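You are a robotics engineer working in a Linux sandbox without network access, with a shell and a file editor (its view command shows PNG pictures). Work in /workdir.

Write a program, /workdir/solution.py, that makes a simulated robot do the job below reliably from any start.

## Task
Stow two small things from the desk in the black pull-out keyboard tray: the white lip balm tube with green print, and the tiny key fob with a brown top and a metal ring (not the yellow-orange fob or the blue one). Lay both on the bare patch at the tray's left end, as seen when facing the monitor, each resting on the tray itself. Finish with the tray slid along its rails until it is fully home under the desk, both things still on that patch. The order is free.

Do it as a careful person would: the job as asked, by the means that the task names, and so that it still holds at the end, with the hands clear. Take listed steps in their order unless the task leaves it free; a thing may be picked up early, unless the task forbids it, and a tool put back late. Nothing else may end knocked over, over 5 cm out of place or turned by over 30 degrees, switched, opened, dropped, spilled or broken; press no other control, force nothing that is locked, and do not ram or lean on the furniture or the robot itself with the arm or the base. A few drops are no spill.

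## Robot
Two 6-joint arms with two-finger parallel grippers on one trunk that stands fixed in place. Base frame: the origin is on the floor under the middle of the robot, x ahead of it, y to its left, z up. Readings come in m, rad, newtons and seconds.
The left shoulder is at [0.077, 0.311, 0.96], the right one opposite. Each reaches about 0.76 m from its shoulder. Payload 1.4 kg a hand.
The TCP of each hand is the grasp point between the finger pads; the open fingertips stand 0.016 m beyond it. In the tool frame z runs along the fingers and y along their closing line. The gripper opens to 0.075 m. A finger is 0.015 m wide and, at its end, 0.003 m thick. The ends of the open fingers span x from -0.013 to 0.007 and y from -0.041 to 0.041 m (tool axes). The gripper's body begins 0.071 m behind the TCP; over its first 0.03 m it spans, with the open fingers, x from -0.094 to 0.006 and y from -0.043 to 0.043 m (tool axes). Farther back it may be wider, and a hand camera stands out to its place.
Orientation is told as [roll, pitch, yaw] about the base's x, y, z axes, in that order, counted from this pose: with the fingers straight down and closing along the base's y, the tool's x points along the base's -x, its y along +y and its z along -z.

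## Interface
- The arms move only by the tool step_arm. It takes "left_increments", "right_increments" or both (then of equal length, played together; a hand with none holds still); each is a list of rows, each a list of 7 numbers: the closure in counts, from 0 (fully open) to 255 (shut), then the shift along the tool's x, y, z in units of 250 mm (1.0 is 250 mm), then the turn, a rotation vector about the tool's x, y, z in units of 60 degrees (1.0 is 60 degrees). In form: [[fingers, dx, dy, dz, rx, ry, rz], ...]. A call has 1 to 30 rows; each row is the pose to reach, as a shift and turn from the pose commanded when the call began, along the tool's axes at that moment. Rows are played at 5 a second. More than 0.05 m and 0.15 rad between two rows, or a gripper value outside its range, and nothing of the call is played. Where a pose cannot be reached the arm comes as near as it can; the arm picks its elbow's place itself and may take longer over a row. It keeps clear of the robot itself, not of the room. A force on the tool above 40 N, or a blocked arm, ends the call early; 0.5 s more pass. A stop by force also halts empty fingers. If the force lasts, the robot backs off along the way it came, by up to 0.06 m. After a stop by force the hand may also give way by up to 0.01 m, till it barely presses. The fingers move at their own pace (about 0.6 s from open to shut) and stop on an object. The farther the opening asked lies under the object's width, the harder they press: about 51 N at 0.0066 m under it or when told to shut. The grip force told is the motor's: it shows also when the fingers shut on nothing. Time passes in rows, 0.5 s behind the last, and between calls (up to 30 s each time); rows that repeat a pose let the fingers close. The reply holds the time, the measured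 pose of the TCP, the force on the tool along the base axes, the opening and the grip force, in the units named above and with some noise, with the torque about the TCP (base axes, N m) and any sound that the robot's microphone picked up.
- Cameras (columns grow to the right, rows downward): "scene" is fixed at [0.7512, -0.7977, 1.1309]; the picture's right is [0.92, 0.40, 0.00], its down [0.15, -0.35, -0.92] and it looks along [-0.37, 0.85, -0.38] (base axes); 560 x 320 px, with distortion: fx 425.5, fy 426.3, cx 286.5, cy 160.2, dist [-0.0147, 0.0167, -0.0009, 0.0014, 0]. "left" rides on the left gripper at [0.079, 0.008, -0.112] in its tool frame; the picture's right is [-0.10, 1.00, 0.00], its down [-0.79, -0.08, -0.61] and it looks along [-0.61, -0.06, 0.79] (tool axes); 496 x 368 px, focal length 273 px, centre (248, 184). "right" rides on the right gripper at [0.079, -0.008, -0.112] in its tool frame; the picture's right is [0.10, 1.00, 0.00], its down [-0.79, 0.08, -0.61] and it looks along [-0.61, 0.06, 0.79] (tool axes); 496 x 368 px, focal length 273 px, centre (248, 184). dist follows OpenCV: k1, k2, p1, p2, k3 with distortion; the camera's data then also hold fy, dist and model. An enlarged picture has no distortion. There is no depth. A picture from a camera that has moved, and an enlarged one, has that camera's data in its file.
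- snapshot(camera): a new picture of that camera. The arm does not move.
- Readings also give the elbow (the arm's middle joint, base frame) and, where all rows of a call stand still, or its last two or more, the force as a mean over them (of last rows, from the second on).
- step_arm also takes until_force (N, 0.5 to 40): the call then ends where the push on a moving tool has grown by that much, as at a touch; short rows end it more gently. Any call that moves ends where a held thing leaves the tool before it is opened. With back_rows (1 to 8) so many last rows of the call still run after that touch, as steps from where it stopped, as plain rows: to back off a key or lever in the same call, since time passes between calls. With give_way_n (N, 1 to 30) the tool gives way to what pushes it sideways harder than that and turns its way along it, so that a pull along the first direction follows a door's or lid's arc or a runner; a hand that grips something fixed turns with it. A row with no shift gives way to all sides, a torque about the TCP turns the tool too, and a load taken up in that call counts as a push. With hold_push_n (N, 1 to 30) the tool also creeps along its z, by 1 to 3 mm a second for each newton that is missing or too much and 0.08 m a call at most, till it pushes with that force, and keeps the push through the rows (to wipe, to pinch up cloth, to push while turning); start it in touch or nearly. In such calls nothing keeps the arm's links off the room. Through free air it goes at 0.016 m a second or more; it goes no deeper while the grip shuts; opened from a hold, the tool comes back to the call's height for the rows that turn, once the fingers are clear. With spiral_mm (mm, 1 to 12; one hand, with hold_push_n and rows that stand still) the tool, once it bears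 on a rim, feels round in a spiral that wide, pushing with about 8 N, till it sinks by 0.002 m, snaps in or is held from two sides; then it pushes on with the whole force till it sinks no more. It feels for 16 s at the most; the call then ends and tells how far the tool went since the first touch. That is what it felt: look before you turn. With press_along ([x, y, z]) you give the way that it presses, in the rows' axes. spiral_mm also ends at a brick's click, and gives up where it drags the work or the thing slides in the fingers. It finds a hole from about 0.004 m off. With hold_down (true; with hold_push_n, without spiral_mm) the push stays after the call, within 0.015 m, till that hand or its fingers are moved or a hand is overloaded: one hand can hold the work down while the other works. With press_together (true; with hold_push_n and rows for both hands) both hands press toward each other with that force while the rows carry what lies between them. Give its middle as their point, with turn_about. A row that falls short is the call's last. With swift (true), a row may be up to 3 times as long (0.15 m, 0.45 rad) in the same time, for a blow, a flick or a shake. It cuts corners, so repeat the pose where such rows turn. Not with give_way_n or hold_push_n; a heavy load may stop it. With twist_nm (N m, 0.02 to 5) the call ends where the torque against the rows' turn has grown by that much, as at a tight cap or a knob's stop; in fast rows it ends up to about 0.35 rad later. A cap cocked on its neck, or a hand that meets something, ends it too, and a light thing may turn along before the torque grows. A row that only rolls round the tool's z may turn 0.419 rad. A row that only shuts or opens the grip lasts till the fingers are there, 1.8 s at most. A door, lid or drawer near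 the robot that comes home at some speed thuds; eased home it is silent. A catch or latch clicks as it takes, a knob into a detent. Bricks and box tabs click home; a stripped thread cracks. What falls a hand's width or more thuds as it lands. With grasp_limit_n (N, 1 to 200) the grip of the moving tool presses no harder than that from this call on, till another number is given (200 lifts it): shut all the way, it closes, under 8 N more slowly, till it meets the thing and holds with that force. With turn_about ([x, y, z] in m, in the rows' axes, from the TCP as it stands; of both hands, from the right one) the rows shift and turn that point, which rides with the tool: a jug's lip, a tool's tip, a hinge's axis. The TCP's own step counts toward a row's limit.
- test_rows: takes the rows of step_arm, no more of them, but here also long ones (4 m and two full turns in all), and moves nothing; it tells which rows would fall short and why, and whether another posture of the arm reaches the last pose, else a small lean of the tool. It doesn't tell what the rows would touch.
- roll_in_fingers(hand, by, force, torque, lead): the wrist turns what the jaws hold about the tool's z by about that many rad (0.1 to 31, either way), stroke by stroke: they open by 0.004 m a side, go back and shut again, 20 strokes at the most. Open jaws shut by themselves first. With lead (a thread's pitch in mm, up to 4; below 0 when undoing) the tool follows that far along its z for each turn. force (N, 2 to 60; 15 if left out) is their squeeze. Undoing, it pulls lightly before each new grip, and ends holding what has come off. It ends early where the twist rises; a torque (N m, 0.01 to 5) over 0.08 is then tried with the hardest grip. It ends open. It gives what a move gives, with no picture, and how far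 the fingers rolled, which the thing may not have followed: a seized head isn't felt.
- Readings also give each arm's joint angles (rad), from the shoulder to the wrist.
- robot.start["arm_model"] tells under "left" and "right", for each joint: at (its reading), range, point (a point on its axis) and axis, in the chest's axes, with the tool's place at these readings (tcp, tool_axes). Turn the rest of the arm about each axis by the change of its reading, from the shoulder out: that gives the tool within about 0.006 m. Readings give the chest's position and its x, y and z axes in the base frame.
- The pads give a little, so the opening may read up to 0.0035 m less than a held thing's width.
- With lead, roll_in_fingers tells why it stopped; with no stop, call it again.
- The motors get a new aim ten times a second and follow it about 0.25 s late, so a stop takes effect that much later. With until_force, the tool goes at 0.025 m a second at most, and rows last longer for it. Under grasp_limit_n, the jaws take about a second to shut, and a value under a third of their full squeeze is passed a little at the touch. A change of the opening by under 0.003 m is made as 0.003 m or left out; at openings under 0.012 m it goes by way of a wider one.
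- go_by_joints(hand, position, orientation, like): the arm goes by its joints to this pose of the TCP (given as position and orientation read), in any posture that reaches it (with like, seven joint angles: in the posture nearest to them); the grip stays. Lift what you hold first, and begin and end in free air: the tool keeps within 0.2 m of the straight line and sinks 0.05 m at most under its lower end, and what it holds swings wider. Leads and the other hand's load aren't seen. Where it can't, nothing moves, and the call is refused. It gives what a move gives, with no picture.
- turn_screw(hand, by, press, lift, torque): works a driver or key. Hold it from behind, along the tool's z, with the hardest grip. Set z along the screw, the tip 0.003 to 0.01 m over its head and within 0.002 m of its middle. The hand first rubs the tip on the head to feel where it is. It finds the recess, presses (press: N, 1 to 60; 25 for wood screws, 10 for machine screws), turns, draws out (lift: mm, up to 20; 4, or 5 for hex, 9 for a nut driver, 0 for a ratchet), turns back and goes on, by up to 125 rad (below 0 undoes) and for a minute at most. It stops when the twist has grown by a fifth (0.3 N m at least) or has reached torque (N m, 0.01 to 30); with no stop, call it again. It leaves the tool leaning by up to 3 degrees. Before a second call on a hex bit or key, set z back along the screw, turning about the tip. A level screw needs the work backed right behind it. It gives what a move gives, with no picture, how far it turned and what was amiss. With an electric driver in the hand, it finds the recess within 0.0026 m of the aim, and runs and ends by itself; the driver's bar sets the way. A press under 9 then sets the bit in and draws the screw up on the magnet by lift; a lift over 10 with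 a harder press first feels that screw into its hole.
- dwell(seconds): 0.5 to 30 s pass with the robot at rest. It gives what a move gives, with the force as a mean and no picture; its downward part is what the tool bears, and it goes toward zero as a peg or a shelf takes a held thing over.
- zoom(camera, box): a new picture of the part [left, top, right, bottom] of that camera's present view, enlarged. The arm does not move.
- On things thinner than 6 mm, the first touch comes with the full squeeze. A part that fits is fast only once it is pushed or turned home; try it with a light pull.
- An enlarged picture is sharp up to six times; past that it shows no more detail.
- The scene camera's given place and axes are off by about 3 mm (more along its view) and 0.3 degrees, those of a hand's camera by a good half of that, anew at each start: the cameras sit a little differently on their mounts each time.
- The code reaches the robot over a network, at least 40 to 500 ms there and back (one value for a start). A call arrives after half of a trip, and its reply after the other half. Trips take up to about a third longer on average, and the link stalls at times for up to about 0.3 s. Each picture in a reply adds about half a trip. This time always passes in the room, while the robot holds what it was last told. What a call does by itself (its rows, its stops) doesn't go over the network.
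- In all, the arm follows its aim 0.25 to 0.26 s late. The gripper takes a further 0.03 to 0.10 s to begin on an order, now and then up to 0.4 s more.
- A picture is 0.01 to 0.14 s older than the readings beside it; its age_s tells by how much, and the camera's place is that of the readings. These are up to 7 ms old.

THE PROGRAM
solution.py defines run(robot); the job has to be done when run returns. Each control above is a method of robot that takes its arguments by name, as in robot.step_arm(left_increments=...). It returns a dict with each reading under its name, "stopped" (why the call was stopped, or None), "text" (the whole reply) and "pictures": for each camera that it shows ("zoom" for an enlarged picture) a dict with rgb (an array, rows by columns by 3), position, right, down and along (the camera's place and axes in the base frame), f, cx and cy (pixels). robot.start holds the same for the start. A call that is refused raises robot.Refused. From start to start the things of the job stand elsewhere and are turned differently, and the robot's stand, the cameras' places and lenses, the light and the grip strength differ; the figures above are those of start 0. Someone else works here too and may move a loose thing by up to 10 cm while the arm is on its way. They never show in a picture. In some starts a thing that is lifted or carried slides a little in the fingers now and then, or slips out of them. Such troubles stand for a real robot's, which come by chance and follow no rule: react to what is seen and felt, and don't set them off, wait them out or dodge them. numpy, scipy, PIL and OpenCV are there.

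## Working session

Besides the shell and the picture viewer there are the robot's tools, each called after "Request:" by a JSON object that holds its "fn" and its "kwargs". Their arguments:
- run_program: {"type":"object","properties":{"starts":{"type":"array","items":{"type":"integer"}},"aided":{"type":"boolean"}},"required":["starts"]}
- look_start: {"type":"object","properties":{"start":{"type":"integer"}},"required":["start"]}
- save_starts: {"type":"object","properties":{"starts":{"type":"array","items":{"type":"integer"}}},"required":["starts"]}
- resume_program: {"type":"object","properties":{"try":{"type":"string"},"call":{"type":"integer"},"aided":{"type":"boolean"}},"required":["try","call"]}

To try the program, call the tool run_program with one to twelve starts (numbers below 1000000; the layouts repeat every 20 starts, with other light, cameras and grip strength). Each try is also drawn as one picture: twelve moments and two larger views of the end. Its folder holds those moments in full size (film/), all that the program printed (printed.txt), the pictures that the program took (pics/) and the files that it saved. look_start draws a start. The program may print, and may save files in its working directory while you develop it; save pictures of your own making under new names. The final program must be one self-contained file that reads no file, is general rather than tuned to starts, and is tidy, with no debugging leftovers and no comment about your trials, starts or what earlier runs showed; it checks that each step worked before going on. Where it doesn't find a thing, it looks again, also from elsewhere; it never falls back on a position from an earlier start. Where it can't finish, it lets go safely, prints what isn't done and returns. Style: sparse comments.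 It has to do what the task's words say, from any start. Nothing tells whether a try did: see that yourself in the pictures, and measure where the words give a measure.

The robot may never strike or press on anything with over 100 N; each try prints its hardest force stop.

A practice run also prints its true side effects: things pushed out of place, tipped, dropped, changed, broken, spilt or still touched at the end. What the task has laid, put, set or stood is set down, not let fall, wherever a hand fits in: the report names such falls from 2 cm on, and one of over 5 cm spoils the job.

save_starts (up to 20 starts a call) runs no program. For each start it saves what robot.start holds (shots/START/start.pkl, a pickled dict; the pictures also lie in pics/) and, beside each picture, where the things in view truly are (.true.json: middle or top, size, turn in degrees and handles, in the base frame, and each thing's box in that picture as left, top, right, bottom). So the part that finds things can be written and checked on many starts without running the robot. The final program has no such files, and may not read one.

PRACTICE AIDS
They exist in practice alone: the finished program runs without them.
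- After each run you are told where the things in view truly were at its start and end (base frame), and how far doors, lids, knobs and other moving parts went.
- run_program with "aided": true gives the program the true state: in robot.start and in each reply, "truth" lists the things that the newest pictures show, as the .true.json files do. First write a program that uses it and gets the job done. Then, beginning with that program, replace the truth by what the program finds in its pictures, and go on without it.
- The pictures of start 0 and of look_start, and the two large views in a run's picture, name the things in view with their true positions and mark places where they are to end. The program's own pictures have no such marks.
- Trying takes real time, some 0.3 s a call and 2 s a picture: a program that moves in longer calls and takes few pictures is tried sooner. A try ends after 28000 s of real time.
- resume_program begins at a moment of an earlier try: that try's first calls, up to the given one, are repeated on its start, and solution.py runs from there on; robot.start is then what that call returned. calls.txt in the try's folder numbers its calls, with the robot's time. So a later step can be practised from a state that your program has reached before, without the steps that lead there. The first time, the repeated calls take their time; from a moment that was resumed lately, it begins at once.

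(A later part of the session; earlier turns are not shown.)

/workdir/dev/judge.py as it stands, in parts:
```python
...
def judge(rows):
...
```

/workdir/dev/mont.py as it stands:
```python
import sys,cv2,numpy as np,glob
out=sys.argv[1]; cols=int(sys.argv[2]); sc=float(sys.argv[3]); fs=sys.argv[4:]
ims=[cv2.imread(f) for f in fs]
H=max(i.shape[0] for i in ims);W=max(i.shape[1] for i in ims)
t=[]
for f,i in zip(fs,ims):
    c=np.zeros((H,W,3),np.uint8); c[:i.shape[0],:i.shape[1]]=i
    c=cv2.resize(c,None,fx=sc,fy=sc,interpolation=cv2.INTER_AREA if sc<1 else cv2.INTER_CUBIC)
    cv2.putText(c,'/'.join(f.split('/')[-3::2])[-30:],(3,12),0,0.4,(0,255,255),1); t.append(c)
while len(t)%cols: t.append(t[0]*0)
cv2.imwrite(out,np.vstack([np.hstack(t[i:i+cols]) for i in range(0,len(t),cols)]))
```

```bash
cd /workdir/dev; cat judge.py; PYTHONPATH=.:.. python3 - <<'E'
from judge import judge
judge([
(510,(0.416,-0.048),(0.548,0.126),-46,(0.561,0.074),34),
(511,(0.451,-0.013),(0.574,0.154),-48,(0.689,0.188),176),
(512,(0.381,-0.083),(0.515,0.085),-47,(0.542,0.06),-172),
(513,(0.451,-0.083),(0.568,0.097),-44,(0.599,0.067),-130),
(514,(0.487,-0.118),(0.611,0.043),119,(0.642,0.009),-172),
(515,(0.451,-0.083),(0.578,0.081),-52,(0.602,0.037),31),
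(516,(0.487,-0.048),(0.62,0.108),-54,(0.657,0.089),-170),
(517,(0.487,-0.119),(0.613,0.056),-49,(0.691,0.08),55),
(518,(0.451,-0.083),(0.58,0.088),-48,(0.601,0.039),37),
(519,(0.416,-0.119),(0.548,0.047),-50,(0.573,0.015),-157),
])
E
cd ..; for s in 510 511 512 513 514 515 516 517 518 519; do echo == $s; grep -v -E "^[0-9]+ [0-9.]+ s (step_arm|zoom|snapshot)$" runs/022_start$s/calls.txt | head; tail -1 runs/022_start$s/calls.txt; ls runs/022_start$s/pics | grep png | tr '\n' ' '; echo; done; ls runs/022_start511
```

```text
import numpy as np,sys
# start, start tray top, balm end, fob button end or None, fob middle, fob yaw
def judge(rows):
    for n,top,balm,byaw,fob,yaw in rows:
        c=np.array(top)+.1697
        def d(p): v=np.array(p)-c; return np.array([v[0]-v[1],v[0]+v[1]])/2**.5
        a=np.radians(byaw+45); R=np.array([[np.cos(a),-np.sin(a)],[np.sin(a),np.cos(a)]])
        b=d(balm)+np.array([(x,y) for x in(-.008,.008) for y in(-.04,.03)])@R.T
        a=np.radians(yaw-45); R=np.array([[np.cos(a),-np.sin(a)],[np.sin(a),np.cos(a)]])
        foot=np.array([(-7.5,-7.5),(-7.5,7.5),(7.5,7.5),(16,4),(21,-29),(25.5,-25),(18.7,-27)])/1000-[.010,-.011]
        f=d(fob)+foot@R.T
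        m=lambda p:(np.array([.052,.09])-np.abs(p)).min()*1000
        print(n,'balm',d(balm).round(3),f'margin {m(b):.0f} mm | fob',d(fob).round(3),f'margin {m(f):.0f} mm')
510 balm [-0.03  -0.024] margin 14 mm | fob [ 0.016 -0.051] margin 19 mm
511 balm [-0.031 -0.035] margin 11 mm | fob [0.026 0.07 ] margin -1 mm
512 balm [-0.024 -0.026] margin 19 mm | fob [ 0.013 -0.025] margin 27 mm
513 balm [-0.045 -0.03 ] margin -1 mm | fob [-0.001 -0.029] margin 34 mm
514 balm [-0.026 -0.038] margin 10 mm | fob [ 0.02  -0.041] margin 20 mm
515 balm [-0.026 -0.034] margin 13 mm | fob [ 0.022 -0.048] margin 18 mm
516 balm [-0.016 -0.036] margin 14 mm | fob [ 0.023 -0.023] margin 16 mm
517 balm [-0.035 -0.027] margin 7 mm | fob [0.004 0.045] margin 27 mm
518 balm [-0.03  -0.028] margin 12 mm | fob [ 0.02  -0.048] margin 19 mm
519 balm [-0.024 -0.029] margin 17 mm | fob [ 0.016 -0.034] margin 21 mm
== 510
154 241.1 s step_arm
000_left.png 000_right.png 000_scene.png 004_left.png 008_left.png 010_zoom.png 013_zoom.png 030_zoom.png 060_zoom.png 065_zoom.png 068_zoom.png 092_zoom.png 121_zoom.png 148_zoom.png 
== 511
225 352.3 s step_arm
000_left.png 000_right.png 000_scene.png 004_left.png 007_left.png 011_left.png 013_zoom.png 015_zoom.png 031_zoom.png 061_zoom.png 066_zoom.png 069_zoom.png 085_zoom.png 112_zoom.png 137_zoom.png 144_left.png 146_left.png 148_left.png 174_zoom.png 
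== 512
156 242.4 s step_arm
000_left.png 000_right.png 000_scene.png 004_left.png 009_left.png 012_zoom.png 014_zoom.png 030_zoom.png 058_zoom.png 064_left.png 066_left.png 069_left.png 072_zoom.png 074_zoom.png 089_zoom.png 122_zoom.png 150_zoom.png 
== 513
163 229.3 s step_arm
000_left.png 000_right.png 000_scene.png 004_left.png 008_left.png 010_zoom.png 012_zoom.png 034_zoom.png 066_zoom.png 070_left.png 073_left.png 076_zoom.png 078_zoom.png 096_zoom.png 130_zoom.png 157_zoom.png 
== 514
156 271.9 s step_arm
000_left.png 000_right.png 000_scene.png 007_left.png 011_left.png 013_zoom.png 016_zoom.png 033_zoom.png 063_zoom.png 068_zoom.png 071_zoom.png 088_zoom.png 115_zoom.png 119_left.png 147_zoom.png 
== 515
176 288.1 s step_arm
000_left.png 000_right.png 000_scene.png 004_left.png 008_left.png 010_zoom.png 012_zoom.png 029_zoom.png 058_zoom.png 062_left.png 064_left.png 067_zoom.png 069_zoom.png 085_zoom.png 098_zoom.png 126_zoom.png 154_zoom.png 
== 516
177 286.7 s step_arm
000_left.png 000_right.png 000_scene.png 006_left.png 008_left.png 010_left.png 014_left.png 017_zoom.png 019_zoom.png 035_zoom.png 053_zoom.png 076_zoom.png 082_zoom.png 085_zoom.png 087_zoom.png 104_zoom.png 117_zoom.png 144_zoom.png 173_zoom.png 
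== 517
208 287.2 s step_arm
000_left.png 000_right.png 000_scene.png 006_left.png 010_left.png 012_zoom.png 014_zoom.png 038_zoom.png 069_zoom.png 074_left.png 076_left.png 079_left.png 081_left.png 084_zoom.png 086_zoom.png 105_zoom.png 120_zoom.png 150_zoom.png 176_zoom.png 182_left.png 208_zoom.png 
== 518
144 200.9 s step_arm
000_left.png 000_right.png 000_scene.png 004_left.png 008_left.png 010_zoom.png 012_zoom.png 029_zoom.png 056_zoom.png 061_zoom.png 064_zoom.png 080_zoom.png 106_zoom.png 134_zoom.png 
== 519
151 233.0 s step_arm
000_left.png 000_right.png 000_scene.png 004_left.png 008_left.png 010_zoom.png 013_zoom.png 029_zoom.png 055_zoom.png 060_zoom.png 062_zoom.png 079_zoom.png 093_zoom.png 118_zoom.png 147_zoom.png 
calls.txt
film
film.png
pics
printed.txt
solution.py
```

View /workdir/runs/022_start511/film.png

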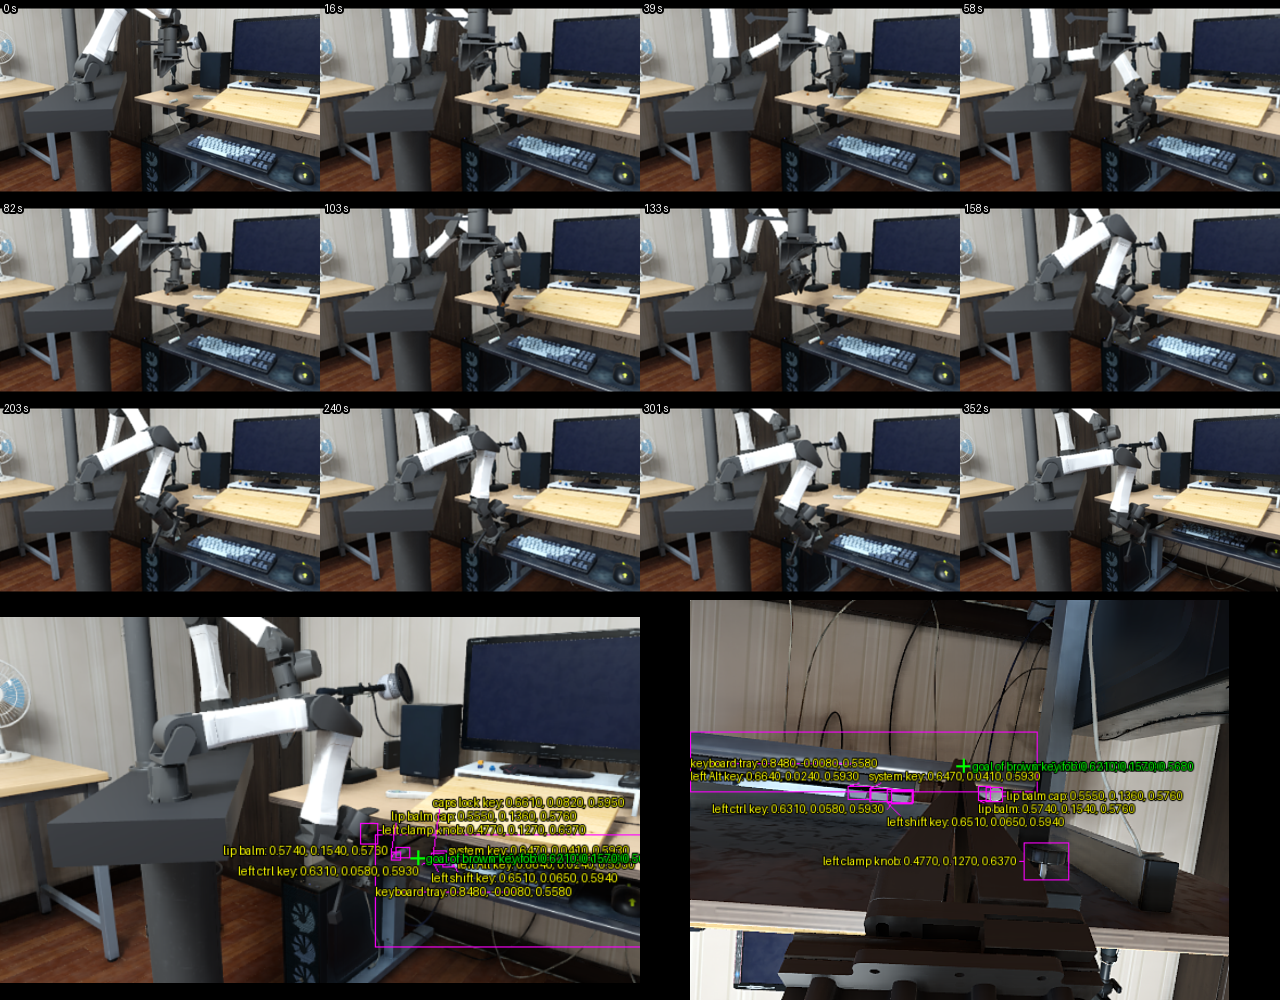

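```bash
cd /workdir; ls runs/022_start511/film; sed -n 135,225p runs/022_start511/calls.txt | awk '{printf "%s:%s ", $1,$2}'; echo; python3 dev/mont.py v/r511.png 3 1 runs/022_start511/pics/{112,137}_zoom.png runs/022_start511/pics/{144,146,148}_left.png runs/022_start511/pics/174_zoom.png; cat dev/build.sh; ls dev
```

```text
00_0s.png
01_16s.png
02_39s.png
03_58s.png
04_82s.png
05_103s.png
06_133s.png
07_158s.png
08_203s.png
09_240s.png
10_301s.png
11_352s.png
135:195.0 136:195.8 137:196.6 138:197.3 139:198.1 140:198.9 141:199.8 142:201.0 143:203.0 144:204.8 145:205.6 146:205.6 147:208.4 148:210.4 149:212.1 150:214.1 151:216.5 152:219.0 153:221.2 154:223.2 155:224.9 156:226.9 157:228.9 158:230.8 159:232.8 160:234.7 161:236.7 162:238.5 163:240.4 164:242.2 165:244.0 166:245.9 167:247.9 168:249.7 169:251.4 170:256.2 171:257.1 172:257.9 173:260.0 174:261.7 175:263.5 176:265.2 177:267.0 178:268.8 179:270.5 180:272.3 181:274.3 182:276.2 183:278.2 184:280.2 185:281.9 186:283.9 187:285.6 188:287.4 189:289.2 190:290.9 191:292.7 192:294.0 193:295.7 194:296.5 195:297.2 196:299.2 197:301.2 198:302.9 199:304.9 200:306.9 201:308.6 202:310.4 203:312.2 204:313.9 205:315.7 206:317.6 207:319.6 208:321.4 209:323.3 210:325.1 211:326.8 212:328.6 213:330.4 214:332.1 215:333.9 216:335.6 217:337.4 218:339.2 219:341.1 220:342.9 221:344.7 222:346.4 223:348.2 224:350.3 225:352.3 
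#!/bin/bash
cd /workdir/dev
if [ "$1" = final ]; then cat p0_head.py p1_furniture.py p2_things.py p3_arm.py p4_job.py > ../solution.py
else cat p0_head.py p1_furniture.py p2_things.py p3_arm.py p4_job.py wrap.py > ../solution.py; fi
python -m py_compile ../solution.py && wc -l ../solution.py
cat p0_head.py p1_furniture.py p2_things.py p3_arm.py p4_job.py > /tmp/cursol.py
bak1
bak2
base.py
build.sh
carryerr.py
cmpfob.py
e1.py
e2.py
e3.py
e4.py
evalfind.py
evallies.py
geo.py
judge.py
lib.py
lies.py
mont.py
monte.py
p0_head.py
p1_furniture.py
p2_things.py
p3_arm.py
p4_job.py
placeerr.py
plans.py
pushstat.py
raw.py
showbalm.py
showfob.py
showlies.py
sub.py
touch.py
wrap.py
```

View /workdir/v/r511.png

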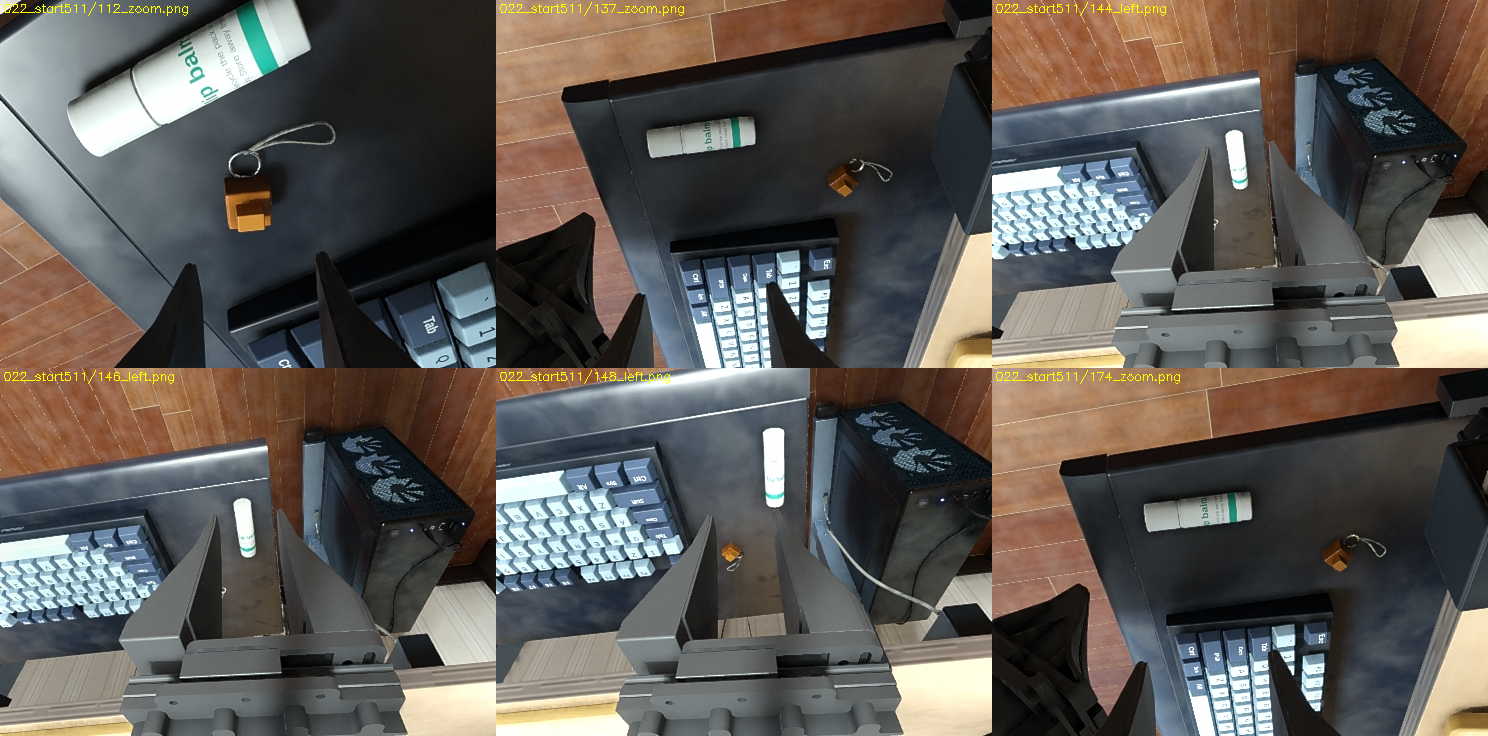

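```bash
cd /workdir; cp solution.py dev/final_v1.py; cat dev/wrap.py; cat dev/pushstat.py; python3 dev/mont.py v/f511.png 2 1.3 runs/022_start511/film/{08_203s,09_240s,10_301s,11_352s}.png
```

```text
# ---- development logging
import pickle, time, traceback
np.set_printoptions(precision=4, suppress=True, linewidth=200)
_LOG = []
_VIEWS = []
_S = {}
def _truth(name):
    t = _S.get("truth") or []
    if isinstance(t, dict): t = t.get("things", [])
    f = _S["job"].left.frame
    out = None
    for x in t:
        if x["name"] == name and "centre" in x:
            out = [f.point(x["centre"]), x.get("yaw"), x.get("tilt"), x.get("now")]
    return out
def _t():
    fb, f, b, c = (_truth(n) for n in ("brown key fob's button", "brown key fob", "lip balm", "lip balm cap"))
    s = ""
    if f: s += f" |fob {fb[0] if fb else f[0]} yaw {(f[1]-45+180)%360-180:.0f} tilt {f[2]}" + (f" btn {fb[3]}" if fb and abs(fb[3])>0.0005 else "")
    if b and c: s += f" |balm {b[0]*0.74+c[0]*0.26} yaw {np.degrees(np.arctan2(*(b[0]-c[0])[1::-1])):.0f} tilt {b[2]}"
    return s
def _ang(rot):
    h, p, r = Rotation.from_matrix(rot @ FINGERS_DOWN).as_euler("ZYX", degrees=True)
    return f"({h:.0f},{-p:.0f},{-r:.0f})"
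def _fmt(v):
    if isinstance(v, Sighting): return f"S({v.x:.4f} {v.y:.4f} {np.degrees(wrap(v.angle)):.0f} lv{v.level:.4f} sc{v.score:.2f} L{Fob.LIES.index(v.lie)})"
    if isinstance(v, tuple) and len(v) == 2 and getattr(v[1], "shape", 0) == (3, 3): return f"{v[0]}{_ang(v[1])}"
    if isinstance(v, Thing): return v.name
    if isinstance(v, View): return "view"
    if isinstance(v, np.ndarray) and v.ndim > 1: return "arr"
    return str(v)[:80]
_DROPS = False
_REPICK = False
_TUMBLE = 0
def _drop_now(s, name, kw):
    job = _S["job"]
    if not _DROPS: return None
    if "plan" not in _S:
        rng = np.random.default_rng(int(abs(s.start["left_position"][0]) * 1e4))
        _S["plan"] = [(int(rng.integers(2, 6)), rng.uniform(0.3, 1.0)) for _ in range(2)]; _S["k"] = 0; _S["done"] = set()
    if not job.holding: _S["k"] = 0; return None
    _S["k"] += 1
    which = len(job.laid)
    if which < 2 and which not in _S["done"] and _S["k"] + 1 == _S["plan"][which][0] and "left_increments" in kw:
        _S["done"].add(which); return _S["plan"][which][1]
class _Proxy:
    def __init__(s, robot):
        s.r, s.start, s.Refused, s.n = robot, robot.start, robot.Refused, 0
        _S["truth"] = robot.start.get("truth"); _LOG.append(("start", {}, robot.start, None))
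    def __getattr__(s, name):
        def call(**kw):
            drop = _drop_now(s, name, kw)
            if drop:
                rows = [list(x) for x in kw["left_increments"]]
                rows = rows[:max(1, int(len(rows) * drop))]
                rows = rows[:28] + [[165] + rows[:28][-1][1:]] * 2
                s.r.step_arm(left_increments=rows)
                r = dict(s.r.step_arm(left_increments=[[255, 0, 0, 0, 0, 0, 0]] * 2)); r["stopped"] = "dev drop"
                print("   !! dev drop at", _S["job"].left.frame.point(r["left_position"]))
            else:
                r = getattr(s.r, name)(**kw)
            s.n += 1; _S["n"] = s.n
            if r.get("truth"): _S["truth"] = r["truth"]
            _S["clock"] = r.get("clock", _S.get("clock"))
            f = _S["job"].left.frame
            _LOG.append((name, kw, r, (f.origin, f.axes)))
            extra = [l for l in r["text"].split("\n") if l.startswith(("heard", "stopped")) or "short" in l or "reach" in l]
            if extra: print("   !!", s.n, extra)
            return r
        return call
def _spy(cls, name, state=False, truth=False):
    f = getattr(cls, name)
    def g(self, *a, **k):
        t = time.process_time(); r = f(self, *a, **k); t = time.process_time() - t
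        arm = self if isinstance(self, Arm) else None
        st = f" @{_fmt(arm.pose)} d{np.round((arm.aim[0]-arm.pose[0])*1000)} F{np.round(arm.force)} w{arm.width}" if state else ""
        print(f"[{_S.get('n',0)} t{_S.get('clock',0)}] {name}({', '.join(_fmt(x) for x in a[:2] if not isinstance(x, np.ndarray) or x.size<4)}) -> {_fmt(r)}{st}{_t() if truth else ''}" + (f" cpu{t:.1f}" if t > 1 else ""))
        return r
    setattr(cls, name, g)
for _n in ("travel", "settle", "touch_down", "set_opening"): _spy(Arm, _n, True, _n in ("touch_down", "set_opening"))
for _n in ("spot", "check", "straddle", "let_go", "undisturbed"): _spy(Job, _n, truth=True)
for _n in ("plan_place", "carry", "locate_tray", "hover", "feel_tray", "push", "search", "pick", "withdraw_right"): _spy(Job, _n)
_find_tray = find_tray
def find_tray(view):
    r = _find_tray(view)
    print("find_tray", r, match(view, greyness(view.rgb), CORNER_PATTERN, TRAY_TOP, (TRAY_LEFT, TRAY_FRONT), np.radians(np.arange(-8, 9)), 0.06, 0.001))
    return r
_find = Thing.find
def _f(self, view, level, area, known=None):
    r = _find(self, view, level, area, known)
    if r and self.name == 'key fob': _VIEWS.append((view, level, area, r.xy, Fob.LIES.index(r.lie), area[1] - area[0] < 0.13, _S.get('truth'), _S['job'].left.frame.origin, _S['job'].left.frame.axes, _S['n']))
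    if level == TRAY_TOP: print("   aside", self.name, _fmt(r))
    return r
Thing.find = _f
_init = Job.__init__
def _i(self, robot): _S["job"] = self; _init(self, robot)
Job.__init__ = _i
_move = Arm.move
def _m(self, *a, **k):
    r = _move(self, *a, **k)
    if self.side == "right" and self.pose[0][2] < 0.62:
        t = _truth("keyboard tray")
        print(f"  push [{_S['n']}] @{_fmt(self.pose)} d{np.round((self.aim[0]-self.pose[0])*1000)} F{np.round(self.force)} tray {t[3] if t else None}")
    return r
Arm.move = _m
_check = Job.check
def _c(self, thing):
    _check(self, thing)
    if _REPICK and thing.name == "lip balm" and not _S.get("re"):
        _S["re"] = True; self.laid.remove(thing)
Job.check = _c
_carry = Job.carry
def _ca(self, place):
    arm = self.left
    if _TUMBLE and len(self.laid) == 1 and _S.get("tumbles", 0) < _TUMBLE:
        _S["tumbles"] = _S.get("tumbles", 0) + 1
        rng = _S.setdefault("rng", np.random.default_rng(int(abs(self.robot.start["left_position"][0]) * 1e4) + 1))
        arm.lift(0.05)
        pose = arm.near((-0.22, 0.17, 0.765), tool(rng.uniform(0, 90), rng.uniform(-12, 55), rng.uniform(-35, 35)))
        arm.travel(pose); arm.set_opening(PARTED, rows=2); arm.set_opening(PARTED, rows=4)
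        self.failures[self.things[1]] = -1
        print("   !! tumbled", _t().split("|balm")[0])
        return False
    return _carry(self, place)
Job.carry = _ca
_run = run
def run(robot):
    try:
        import contextlib, io
        buf = io.StringIO()
        try:
            with contextlib.redirect_stdout(buf):
                _run(_Proxy(robot))
        finally:
            open("trace.txt", "w").write(buf.getvalue())
            print("\n".join([l.split(" |")[0][:110] for l in buf.getvalue().split("\n") if l.startswith(("   !!", "Done", "Not done")) or "-> False" in l or ("-> None" in l and not any(k in l for k in ("let_go", "locate_", "check(", "spot(", "withdraw")))][-8:])[-700:])
        for x in (robot.start.get("truth") or []):
            if "top" in x and x["name"] == "keyboard tray": print("true origin in final frame", _S["job"].left.frame.point(x["top"]))
    except Exception:
        traceback.print_exc(); print(traceback.format_exc())
    finally:
        pickle.dump(_LOG, open("log.pkl", "wb"))
        pickle.dump([({k: (x.astype(np.uint8) if k == "rgb" else x) for k, x in v[0].__dict__.items()}, *v[1:]) for v in _VIEWS], open("views.pkl", "wb"))
import re,sys,glob,numpy as np
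def arr(s): return np.array([float(v) for v in s.split()])
for pat in sys.argv[1:]:
  for d in sorted(glob.glob(pat)):
    try: T=open(d+'/trace.txt').read().split('\n')
    except Exception: continue
    rows=[]; seg=[]
    for l in T:
        m=re.match(r'  push \[\d+\] @\[(.*?)\]\((.*?)\) d\[(.*?)\] F\[(.*?)\] tray (.*)',l)
        if m and m.group(5)!='None': seg.append((arr(m.group(1)),arr(m.group(2).replace(',',' ')),arr(m.group(3)),arr(m.group(4)),float(m.group(5))))
        if 'feel_tray' in l: seg=[]
        m=re.search(r'push\(<.*>, (.*)\) -> (\w+)',l)
        if m:
            h=float(m.group(1)); S=[s for s in seg if s[3][1]<-5]; seg=[]
            if not S: continue
            mv=[s for s in S if s[4]<S[0][4]-.002] or S
            pick=[S[0],mv[0],mv[len(mv)//3],mv[2*len(mv)//3],mv[-1]]
            print(d[5:].ljust(12),m.group(2)[0],f'x{S[0][0][0]:.2f} h{h*1000:.0f}',' | '.join(f"{s[4]*1000:3.0f}: z{(s[0][2]-h)*1000:+3.0f} p{s[1][1]:.0f} d{s[2][1]:3.0f},{s[2][2]:2.0f} F{-s[3][1]:2.0f},{s[3][2]:2.0f}" for s in pick))
```

View /workdir/v/f511.png

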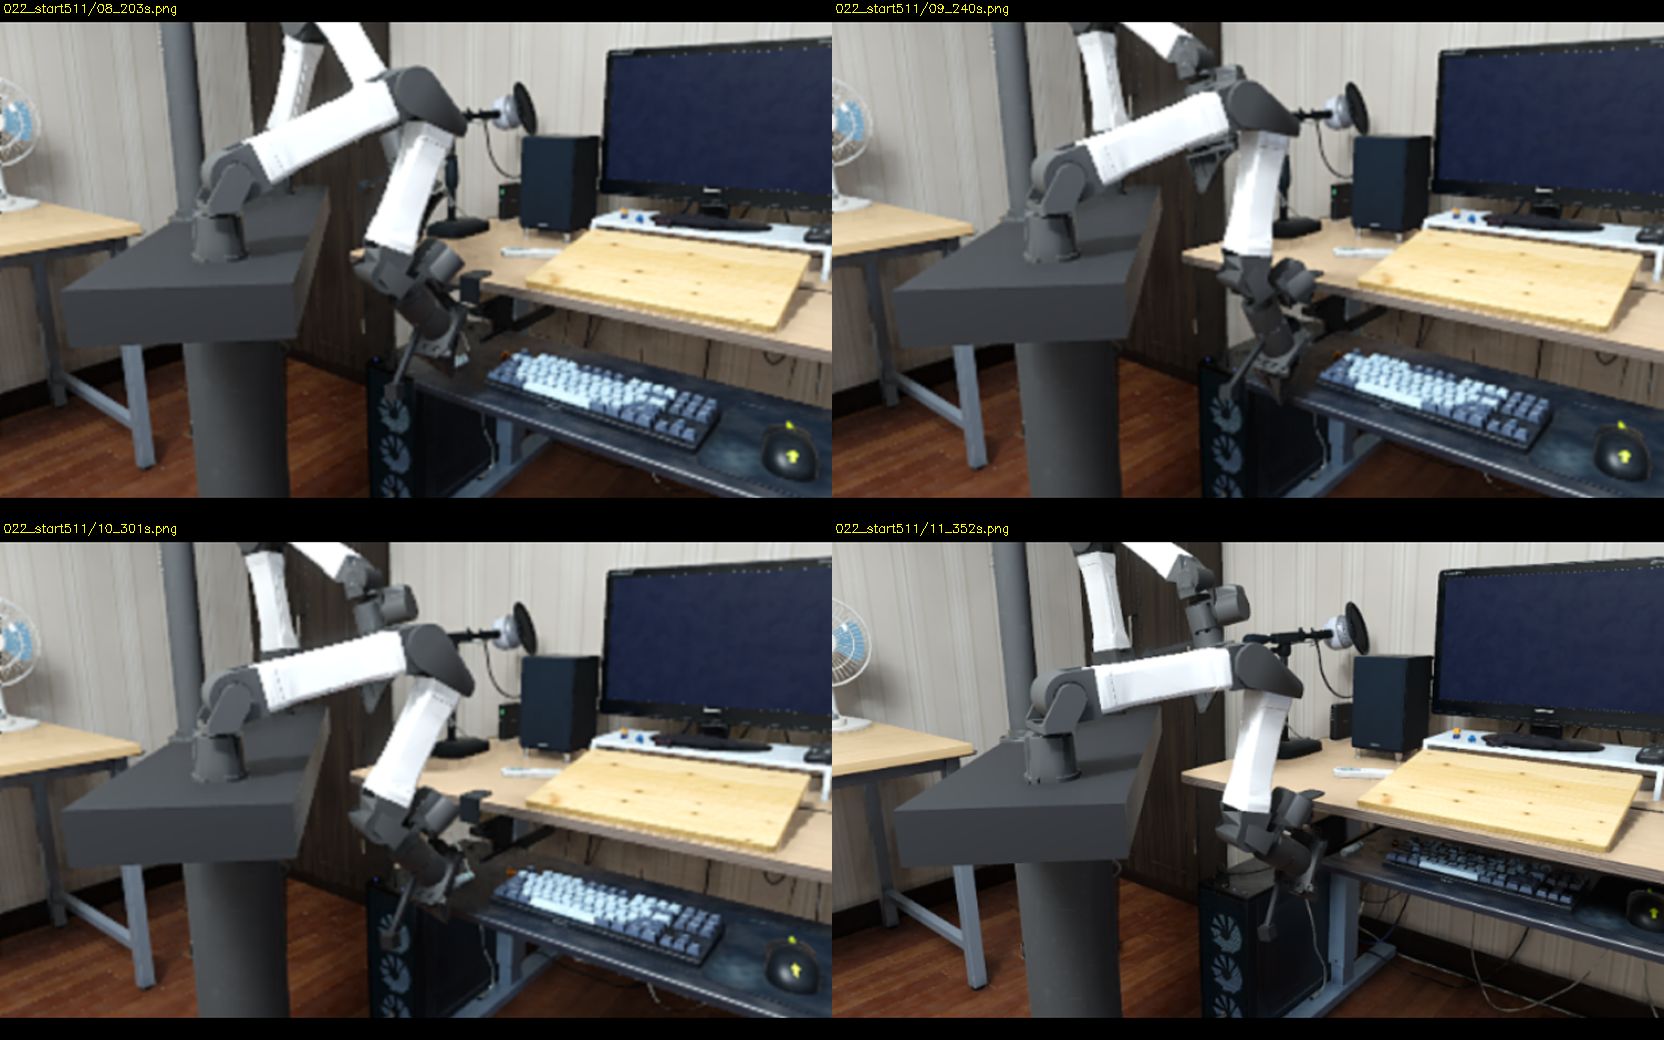

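```bash
cd /workdir; dev/build.sh; cmp /tmp/cursol.py dev/final_v1.py && echo same
```

```text
1282 ../solution.py
same
```

Request:
{"fn": "run_program", "kwargs": {"starts": [511,513,514,515,516], "aided": true}}

```text
start 511: the program ran to its end; ended at 333 s after 223 calls; force stops 2, the hardest at 40 N; side effects: none; picture: runs/023_start511/film.png
truly, at the start (base frame, m): lip balm middle [0.432, 0.205, 0.715], turned -45.0 degrees; keyboard tray top [0.451, -0.013, 0.568], turned -45.0 degrees; brown key fob middle [0.414, 0.402, 0.712], turned -111.0 degrees; keyboard tray middle [0.678, -0.178, 0.558], slid to 0.24 (shut 0.0, open 0.24); lip balm cap middle [0.413, 0.186, 0.715], turned -45.0 degrees; brown key fob's button middle [0.419, 0.387, 0.72], slid to -0.0 (shut 0.0, open 0.004); white remote's on button middle [0.573, 0.283, 0.723], slid to -0.0 (shut 0.0, open 0.001); white remote's cooler button middle [0.588, 0.269, 0.723], slid to -0.0 (shut 0.0, open 0.001); left clamp knob middle [0.477, 0.127, 0.637], turned to 0.0 degrees (shut 0.0, open 90.0); white remote's warmer button middle [0.593, 0.286, 0.723], slid to -0.0 (shut 0.0, open 0.001); white remote's mode button middle [0.608, 0.272, 0.723], slid to -0.0 (shut 0.0, open 0.001); left ctrl key middle [0.461, -0.111, 0.593], slid to -0.0 (shut 0.0, open 0.004); left shift key middle [0.482, -0.104, 0.594], slid to -0.0 (shut 0.0, open 0.004); caps lock key middle [0.492, -0.088, 0.595], slid to -0.0 (shut 0.0, open 0.004); Tab key middle [0.504, -0.073, 0.597], slid to -0.0 (shut 0.0, open 0.004); system key middle [0.478, -0.128, 0.593], slid to -0.0 (shut 0.0, open 0.004)
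truly, at the end (base frame, m): lip balm middle [0.575, 0.156, 0.576], turned -49.0 degrees; keyboard tray top [0.621, 0.157, 0.568], turned -45.0 degrees; brown key fob middle [0.66, 0.191, 0.573], turned -174.0 degrees; keyboard tray middle [0.848, -0.008, 0.558], slid to 0.0 (shut 0.0, open 0.24); left clamp knob middle [0.477, 0.127, 0.637], turned to 0.0 degrees (shut 0.0, open 90.0); left ctrl key middle [0.631, 0.058, 0.593], slid to -0.0 (shut 0.0, open 0.004); lip balm cap middle [0.555, 0.138, 0.576], turned -49.0 degrees; system key middle [0.648, 0.041, 0.593], slid to -0.0 (shut 0.0, open 0.004); left Alt key middle [0.664, 0.025, 0.593], slid to -0.0 (shut 0.0, open 0.004); left shift key middle [0.651, 0.065, 0.594], slid to -0.0 (shut 0.0, open 0.004); Z key middle [0.673, 0.043, 0.594], slid to -0.0 (shut 0.0, open 0.004); X key middle [0.686, 0.029, 0.594], slid to -0.0 (shut 0.0, open 0.004); caps lock key middle [0.661, 0.082, 0.595], slid to -0.0 (shut 0.0, open 0.004); A key middle [0.68, 0.063, 0.595], slid to -0.0 (shut 0.0, open 0.004); C key middle [0.699, 0.016, 0.594], slid to -0.0 (shut 0.0, open 0.004); space key middle [0.714, -0.026, 0.593], slid to -0.0 (shut 0.0, open 0.004)
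truly, parts that move: keyboard tray slides from 0 (shut) to 240 (open) mm: 240 at the start, -0 to 240 on the way, 0 at the end; brown key fob's button slides from 0 (shut) to 4 (open) mm: -0 at the start, -0 to -0 on the way, -0 at the end; white remote's on button slides from 0 (shut) to 1 (open) mm: -0 at the start, -0 to -0 on the way, -0 at the end; white remote's cooler button slides from 0 (shut) to 1 (open) mm: -0 at the start, -0 to -0 on the way, -0 at the end; left clamp knob turns from 0 (shut) to 90 (open) degrees: 0 at the start, 0 to 0 on the way, 0 at the end; white remote's warmer button slides from 0 (shut) to 1 (open) mm: -0 at the start, -0 to -0 on the way, -0 at the end; white remote's mode button slides from 0 (shut) to 1 (open) mm: -0 at the start, -0 to -0 on the way, -0 at the end; left ctrl key slides from 0 (shut) to 4 (open) mm: -0 at the start, -0 to -0 on the way, -0 at the end
[131 t167.9] undisturbed() -> False
   !! 175 ['stopped in row 4 (right hand): the force on the tool passed its limit at 40 N (the readings are fr
[175 t246.6] push(<function Job.plan_push.<locals>.<lambda> at 0x7f35c44904a0>, 0.5714202796345358) -> False
[206 t302.2] push(<function Job.plan_push.<locals>.<lambda> at 0x7f35c44904a0>, 0.5714202796345358) -> False
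   !! 220 ['heard: thud']
   !! 221 ['stopped in row 5 (right hand): the force on the tool passed its limit at 40 N (the readings are fr
Done: the key fob and the lip balm lie on the patch, and the tray is home.
true origin in final frame [0.0009 0.0099 0.568 ]

start 513: the program ran to its end; ended at 227 s after 162 calls; force stops 0; side effects: none; picture: runs/023_start513/film.png
truly, at the start (base frame, m): lip balm middle [0.432, 0.134, 0.715], turned -45.0 degrees; keyboard tray top [0.451, -0.083, 0.568], turned -45.0 degrees; brown key fob middle [0.513, 0.258, 0.712], turned -134.0 degrees; keyboard tray middle [0.678, -0.249, 0.558], slid to 0.24 (shut 0.0, open 0.24); lip balm cap middle [0.413, 0.115, 0.715], turned -45.0 degrees; brown key fob's button middle [0.512, 0.243, 0.72], slid to -0.0 (shut 0.0, open 0.004); white remote's on button middle [0.573, 0.213, 0.723], slid to -0.0 (shut 0.0, open 0.001); white remote's cooler button middle [0.588, 0.199, 0.723], slid to -0.0 (shut 0.0, open 0.001); white remote's warmer button middle [0.593, 0.215, 0.723], slid to -0.0 (shut 0.0, open 0.001); microphone boom swivel middle [0.479, 0.477, 0.977], turned to -0.0 degrees (shut 0.0, open 60.0); white remote's mode button middle [0.608, 0.202, 0.723], slid to -0.0 (shut 0.0, open 0.001); left clamp knob middle [0.477, 0.056, 0.637], turned to 0.0 degrees (shut 0.0, open 90.0); white remote control middle [0.624, 0.196, 0.715], turned 72.0 degrees; microphone boom middle [0.506, 0.492, 1.003], turned to -0.0 degrees (shut 0.0, open 35.0); microphone stand middle [0.501, 0.491, 0.834], turned -45.0 degrees; left speaker grille middle [0.697, 0.359, 0.849], turned -44.0 degrees
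truly, at the end (base frame, m): lip balm middle [0.578, 0.099, 0.576], turned -44.0 degrees; brown key fob middle [0.599, 0.069, 0.573], turned -131.0 degrees; keyboard tray middle [0.848, -0.079, 0.558], slid to -0.0 (shut 0.0, open 0.24); system key middle [0.648, -0.029, 0.593], slid to -0.0 (shut 0.0, open 0.004); left Alt key middle [0.664, -0.046, 0.593], slid to -0.0 (shut 0.0, open 0.004); left ctrl key middle [0.631, -0.012, 0.593], slid to -0.0 (shut 0.0, open 0.004); space key middle [0.715, -0.097, 0.593], slid to -0.0 (shut 0.0, open 0.004); Z key middle [0.673, -0.028, 0.594], slid to -0.0 (shut 0.0, open 0.004); left shift key middle [0.651, -0.006, 0.594], slid to -0.0 (shut 0.0, open 0.004); X key middle [0.686, -0.041, 0.594], slid to -0.0 (shut 0.0, open 0.004); C key middle [0.7, -0.055, 0.594], slid to -0.0 (shut 0.0, open 0.004); left clamp knob middle [0.477, 0.056, 0.637], turned to 0.0 degrees (shut 0.0, open 90.0); V key middle [0.713, -0.068, 0.594], slid to -0.0 (shut 0.0, open 0.004); B key middle [0.726, -0.082, 0.594], slid to -0.0 (shut 0.0, open 0.004); A key middle [0.68, -0.007, 0.595], slid to -0.0 (shut 0.0, open 0.004); caps lock key middle [0.661, 0.011, 0.595], slid to -0.0 (shut 0.0, open 0.004)
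truly, parts that move: keyboard tray slides from 0 (shut) to 240 (open) mm: 240 at the start, -0 to 240 on the way, -0 at the end; brown key fob's button slides from 0 (shut) to 4 (open) mm: -0 at the start, -0 to -0 on the way, -0 at the end; white remote's on button slides from 0 (shut) to 1 (open) mm: -0 at the start, -0 to -0 on the way, -0 at the end; white remote's cooler button slides from 0 (shut) to 1 (open) mm: -0 at the start, -0 to -0 on the way, -0 at the end; white remote's warmer button slides from 0 (shut) to 1 (open) mm: -0 at the start, -0 to -0 on the way, -0 at the end; microphone boom swivel turns from 0 (shut) to 60 (open) degrees: -0 at the start, -0 to -0 on the way, -0 at the end; white remote's mode button slides from 0 (shut) to 1 (open) mm: -0 at the start, -0 to -0 on the way, -0 at the end; left clamp knob turns from 0 (shut) to 90 (open) degrees: 0 at the start, 0 to 0 on the way, 0 at the end
Done: the key fob and the lip balm lie on the patch, and the tray is home.
true origin in final frame [ 0.0201 -0.0132  0.568 ]

start 514: the program ran to its end; ended at 264 s after 154 calls; force stops 0; side effects: none; picture: runs/023_start514/film.png
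truly, at the start (base frame, m): lip balm middle [0.467, 0.099, 0.715], turned -45.0 degrees; keyboard tray top [0.487, -0.118, 0.568], turned -45.0 degrees; brown key fob middle [0.416, 0.157, 0.712], turned -26.0 degrees; keyboard tray middle [0.714, -0.284, 0.558], slid to 0.24 (shut 0.0, open 0.24); microphone boom swivel middle [0.514, 0.441, 0.977], turned to -0.0 degrees (shut 0.0, open 60.0); microphone boom middle [0.541, 0.457, 1.003], turned to -0.0 degrees (shut 0.0, open 35.0); microphone stand middle [0.536, 0.456, 0.834], turned -45.0 degrees; microphone lead loop middle [0.626, 0.6, 0.995]; lip balm cap middle [0.448, 0.08, 0.715], turned -45.0 degrees; brown key fob's button middle [0.431, 0.161, 0.72], slid to -0.0 (shut 0.0, open 0.004)
truly, at the end (base frame, m): lip balm middle [0.61, 0.043, 0.576], turned 122.0 degrees; brown key fob middle [0.641, 0.008, 0.573], turned -167.0 degrees; keyboard tray middle [0.883, -0.114, 0.558], slid to 0.0 (shut 0.0, open 0.24); left ctrl key middle [0.666, -0.047, 0.593], slid to -0.0 (shut 0.0, open 0.004); system key middle [0.683, -0.064, 0.593], slid to -0.0 (shut 0.0, open 0.004); left clamp knob middle [0.513, 0.021, 0.637], turned to 0.0 degrees (shut 0.0, open 90.0); left Alt key middle [0.7, -0.081, 0.593], slid to -0.0 (shut 0.0, open 0.004); brown key fob's button middle [0.632, -0.005, 0.581], slid to -0.0 (shut 0.0, open 0.004); lip balm cap middle [0.587, 0.028, 0.576], turned 122.0 degrees; left shift key middle [0.687, -0.041, 0.594], slid to -0.0 (shut 0.0, open 0.004); Z key middle [0.708, -0.063, 0.594], slid to -0.0 (shut 0.0, open 0.004); X key middle [0.722, -0.076, 0.594], slid to -0.0 (shut 0.0, open 0.004); space key middle [0.75, -0.132, 0.593], slid to -0.0 (shut 0.0, open 0.004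); C key middle [0.735, -0.09, 0.594], slid to -0.0 (shut 0.0, open 0.004); V key middle [0.748, -0.103, 0.594], slid to -0.0 (shut 0.0, open 0.004); caps lock key middle [0.697, -0.024, 0.595], slid to -0.0 (shut 0.0, open 0.004)
truly, parts that move: keyboard tray slides from 0 (shut) to 240 (open) mm: 240 at the start, -0 to 240 on the way, 0 at the end; microphone boom swivel turns from 0 (shut) to 60 (open) degrees: -0 at the start, -0 to -0 on the way, -0 at the end; microphone boom turns from 0 (shut) to 35 (open) degrees: -0 at the start, -0 to -0 on the way, -0 at the end; brown key fob's button slides from 0 (shut) to 4 (open) mm: -0 at the start, -0 to -0 on the way, -0 at the end; left ctrl key slides from 0 (shut) to 4 (open) mm: -0 at the start, -0 to -0 on the way, -0 at the end; left shift key slides from 0 (shut) to 4 (open) mm: -0 at the start, -0 to -0 on the way, -0 at the end; caps lock key slides from 0 (shut) to 4 (open) mm: -0 at the start, -0 to -0 on the way, -0 at the end; system key slides from 0 (shut) to 4 (open) mm: -0 at the start, -0 to -0 on the way, -0 at the end
Done: the key fob and the lip balm lie on the patch, and the tray is home.
true origin in final frame [0.0039 0.0017 0.568 ]

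start 515: the program ran to its end; ended at 277 s after 167 calls; force stops 0; side effects: none; picture: runs/023_start515/film.png
truly, at the start (base frame, m): lip balm middle [0.432, 0.134, 0.715], turned -45.0 degrees; keyboard tray top [0.451, -0.083, 0.568], turned -45.0 degrees; brown key fob middle [0.462, 0.283, 0.712], turned -168.0 degrees; keyboard tray middle [0.678, -0.249, 0.558], slid to 0.24 (shut 0.0, open 0.24); lip balm cap middle [0.413, 0.115, 0.715], turned -45.0 degrees; brown key fob's button middle [0.453, 0.271, 0.72], slid to -0.0 (shut 0.0, open 0.004); microphone boom swivel middle [0.479, 0.477, 0.977], turned to -0.0 degrees (shut 0.0, open 60.0); microphone boom wing knob middle [0.459, 0.497, 0.979], turned to 0.0 degrees (shut 0.0, open 90.0); microphone boom middle [0.506, 0.492, 1.003], turned to -0.0 degrees (shut 0.0, open 35.0); left clamp knob middle [0.477, 0.056, 0.637], turned to 0.0 degrees (shut 0.0, open 90.0); white remote control middle [0.624, 0.196, 0.715], turned 72.0 degrees
truly, at the end (base frame, m): lip balm middle [0.58, 0.082, 0.576], turned -51.0 degrees; brown key fob middle [0.602, 0.038, 0.573], turned 41.0 degrees; keyboard tray middle [0.848, -0.079, 0.558], slid to -0.0 (shut 0.0, open 0.24); left ctrl key middle [0.631, -0.013, 0.593], slid to -0.0 (shut 0.0, open 0.004); system key middle [0.647, -0.03, 0.593], slid to -0.0 (shut 0.0, open 0.004); left Alt key middle [0.664, -0.046, 0.593], slid to -0.0 (shut 0.0, open 0.004); left clamp knob middle [0.477, 0.056, 0.637], turned to 0.0 degrees (shut 0.0, open 90.0); left shift key middle [0.651, -0.006, 0.594], slid to -0.0 (shut 0.0, open 0.004); Z key middle [0.673, -0.028, 0.594], slid to -0.0 (shut 0.0, open 0.004); X key middle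 [0.686, -0.041, 0.594], slid to -0.0 (shut 0.0, open 0.004); space key middle [0.714, -0.097, 0.593], slid to -0.0 (shut 0.0, open 0.004); lip balm cap middle [0.559, 0.065, 0.576], turned -51.0 degrees; C key middle [0.699, -0.055, 0.594], slid to -0.0 (shut 0.0, open 0.004); V key middle [0.713, -0.068, 0.594], slid to -0.0 (shut 0.0, open 0.004); brown key fob's button middle [0.604, 0.054, 0.581], slid to -0.0 (shut 0.0, open 0.004); caps lock key middle [0.661, 0.011, 0.595], slid to -0.0 (shut 0.0, open 0.004)
truly, parts that move: keyboard tray slides from 0 (shut) to 240 (open) mm: 240 at the start, -0 to 240 on the way, -0 at the end; brown key fob's button slides from 0 (shut) to 4 (open) mm: -0 at the start, -0 to -0 on the way, -0 at the end; microphone boom swivel turns from 0 (shut) to 60 (open) degrees: -0 at the start, -0 to -0 on the way, -0 at the end; microphone boom wing knob turns from 0 (shut) to 90 (open) degrees: 0 at the start, 0 to 0 on the way, 0 at the end; microphone boom turns from 0 (shut) to 35 (open) degrees: -0 at the start, -0 to -0 on the way, -0 at the end; left clamp knob turns from 0 (shut) to 90 (open) degrees: 0 at the start, 0 to 0 on the way, 0 at the end; left ctrl key slides from 0 (shut) to 4 (open) mm: -0 at the start, -0 to -0 on the way, -0 at the end; left shift key slides from 0 (shut) to 4 (open) mm: -0 at the start, -0 to -0 on the way, -0 at the end
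[148 t237.2] push(<function Job.plan_push.<locals>.<lambda> at 0x7f473507fec0>, 0.5682559503732253) -> False
   !! 164 ['heard: thud']
Done: the key fob and the lip balm lie on the patch, and the tray is home.
true origin in final frame [-0.0029  0.0041  0.568 ]

start 516: the program ran to its end; ended at 334 s after 195 calls; force stops 1, the hardest at 40 N; side effects: none; picture: runs/023_start516/film.png
truly, at the start (base frame, m): lip balm middle [0.467, 0.169, 0.715], turned -45.0 degrees; keyboard tray top [0.487, -0.048, 0.568], turned -45.0 degrees; brown key fob middle [0.411, 0.405, 0.712], turned -153.0 degrees; keyboard tray middle [0.714, -0.213, 0.558], slid to 0.24 (shut 0.0, open 0.24); microphone boom wing knob middle [0.494, 0.532, 0.979], turned to 0.0 degrees (shut 0.0, open 90.0); microphone boom swivel middle [0.514, 0.512, 0.977], turned to -0.0 degrees (shut 0.0, open 60.0); microphone boom middle [0.542, 0.527, 1.003], turned to -0.0 degrees (shut 0.0, open 35.0); brown key fob's button middle [0.405, 0.39, 0.72], slid to -0.0 (shut 0.0, open 0.004); microphone stand middle [0.536, 0.527, 0.834], turned -45.0 degrees; lip balm cap middle [0.448, 0.15, 0.715], turned -45.0 degrees; microphone lead loop middle [0.626, 0.671, 0.995]
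truly, at the end (base frame, m): lip balm middle [0.615, 0.115, 0.576], turned -49.0 degrees; brown key fob middle [0.633, 0.078, 0.573], turned -26.0 degrees; keyboard tray middle [0.883, -0.044, 0.558], slid to 0.0 (shut 0.0, open 0.24); left clamp knob middle [0.513, 0.091, 0.637], turned to 0.0 degrees (shut 0.0, open 90.0); left ctrl key middle [0.666, 0.023, 0.593], slid to -0.0 (shut 0.0, open 0.004); lip balm cap middle [0.595, 0.097, 0.576], turned -49.0 degrees; system key middle [0.683, 0.006, 0.593], slid to -0.0 (shut 0.0, open 0.004); left Alt key middle [0.7, -0.011, 0.593], slid to -0.0 (shut 0.0, open 0.004); left shift key middle [0.686, 0.029, 0.594], slid to -0.0 (shut 0.0, open 0.004); brown key fob's button middle [0.648, 0.082, 0.581], slid to -0.0 (shut 0.0, open 0.004); Z key middle [0.708, 0.007, 0.594], slid to -0.0 (shut 0.0, open 0.004); X key middle [0.721, -0.006, 0.594], slid to -0.0 (shut 0.0, open 0.004); caps lock key middle [0.696, 0.046, 0.595], slid to -0.0 (shut 0.0, open 0.004); A key middle [0.715, 0.028, 0.595], slid to -0.0 (shut 0.0, open 0.004); space key middle [0.75, -0.062, 0.593], slid to -0.0 (shut 0.0, open 0.004); S key middle [0.728, 0.014, 0.595], slid to -0.0 (shut 0.0, open 0.004)
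truly, parts that move: keyboard tray slides from 0 (shut) to 240 (open) mm: 240 at the start, -0 to 240 on the way, 0 at the end; microphone boom wing knob turns from 0 (shut) to 90 (open) degrees: 0 at the start, 0 to 0 on the way, 0 at the end; microphone boom swivel turns from 0 (shut) to 60 (open) degrees: -0 at the start, -0 to -0 on the way, -0 at the end; microphone boom turns from 0 (shut) to 35 (open) degrees: -0 at the start, -0 to -0 on the way, -0 at the end; brown key fob's button slides from 0 (shut) to 4 (open) mm: -0 at the start, -0 to -0 on the way, -0 at the end; left ctrl key slides from 0 (shut) to 4 (open) mm: -0 at the start, -0 to -0 on the way, -0 at the end; left shift key slides from 0 (shut) to 4 (open) mm: -0 at the start, -0 to -0 on the way, -0 at the end; caps lock key slides from 0 (shut) to 4 (open) mm: -0 at the start, -0 to -0 on the way, -0 at the end
[171 t284.3] push(<function Job.plan_push.<locals>.<lambda> at 0x7f930bf03c40>, 0.562505049749722) -> False
   !! 193 ['stopped in row 4 (right hand): the force on the tool passed its limit at 40 N (the readings are fr
Done: the key fob and the lip balm lie on the patch, and the tray is home.
true origin in final frame [-0.0239  0.0263  0.568 ]
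```

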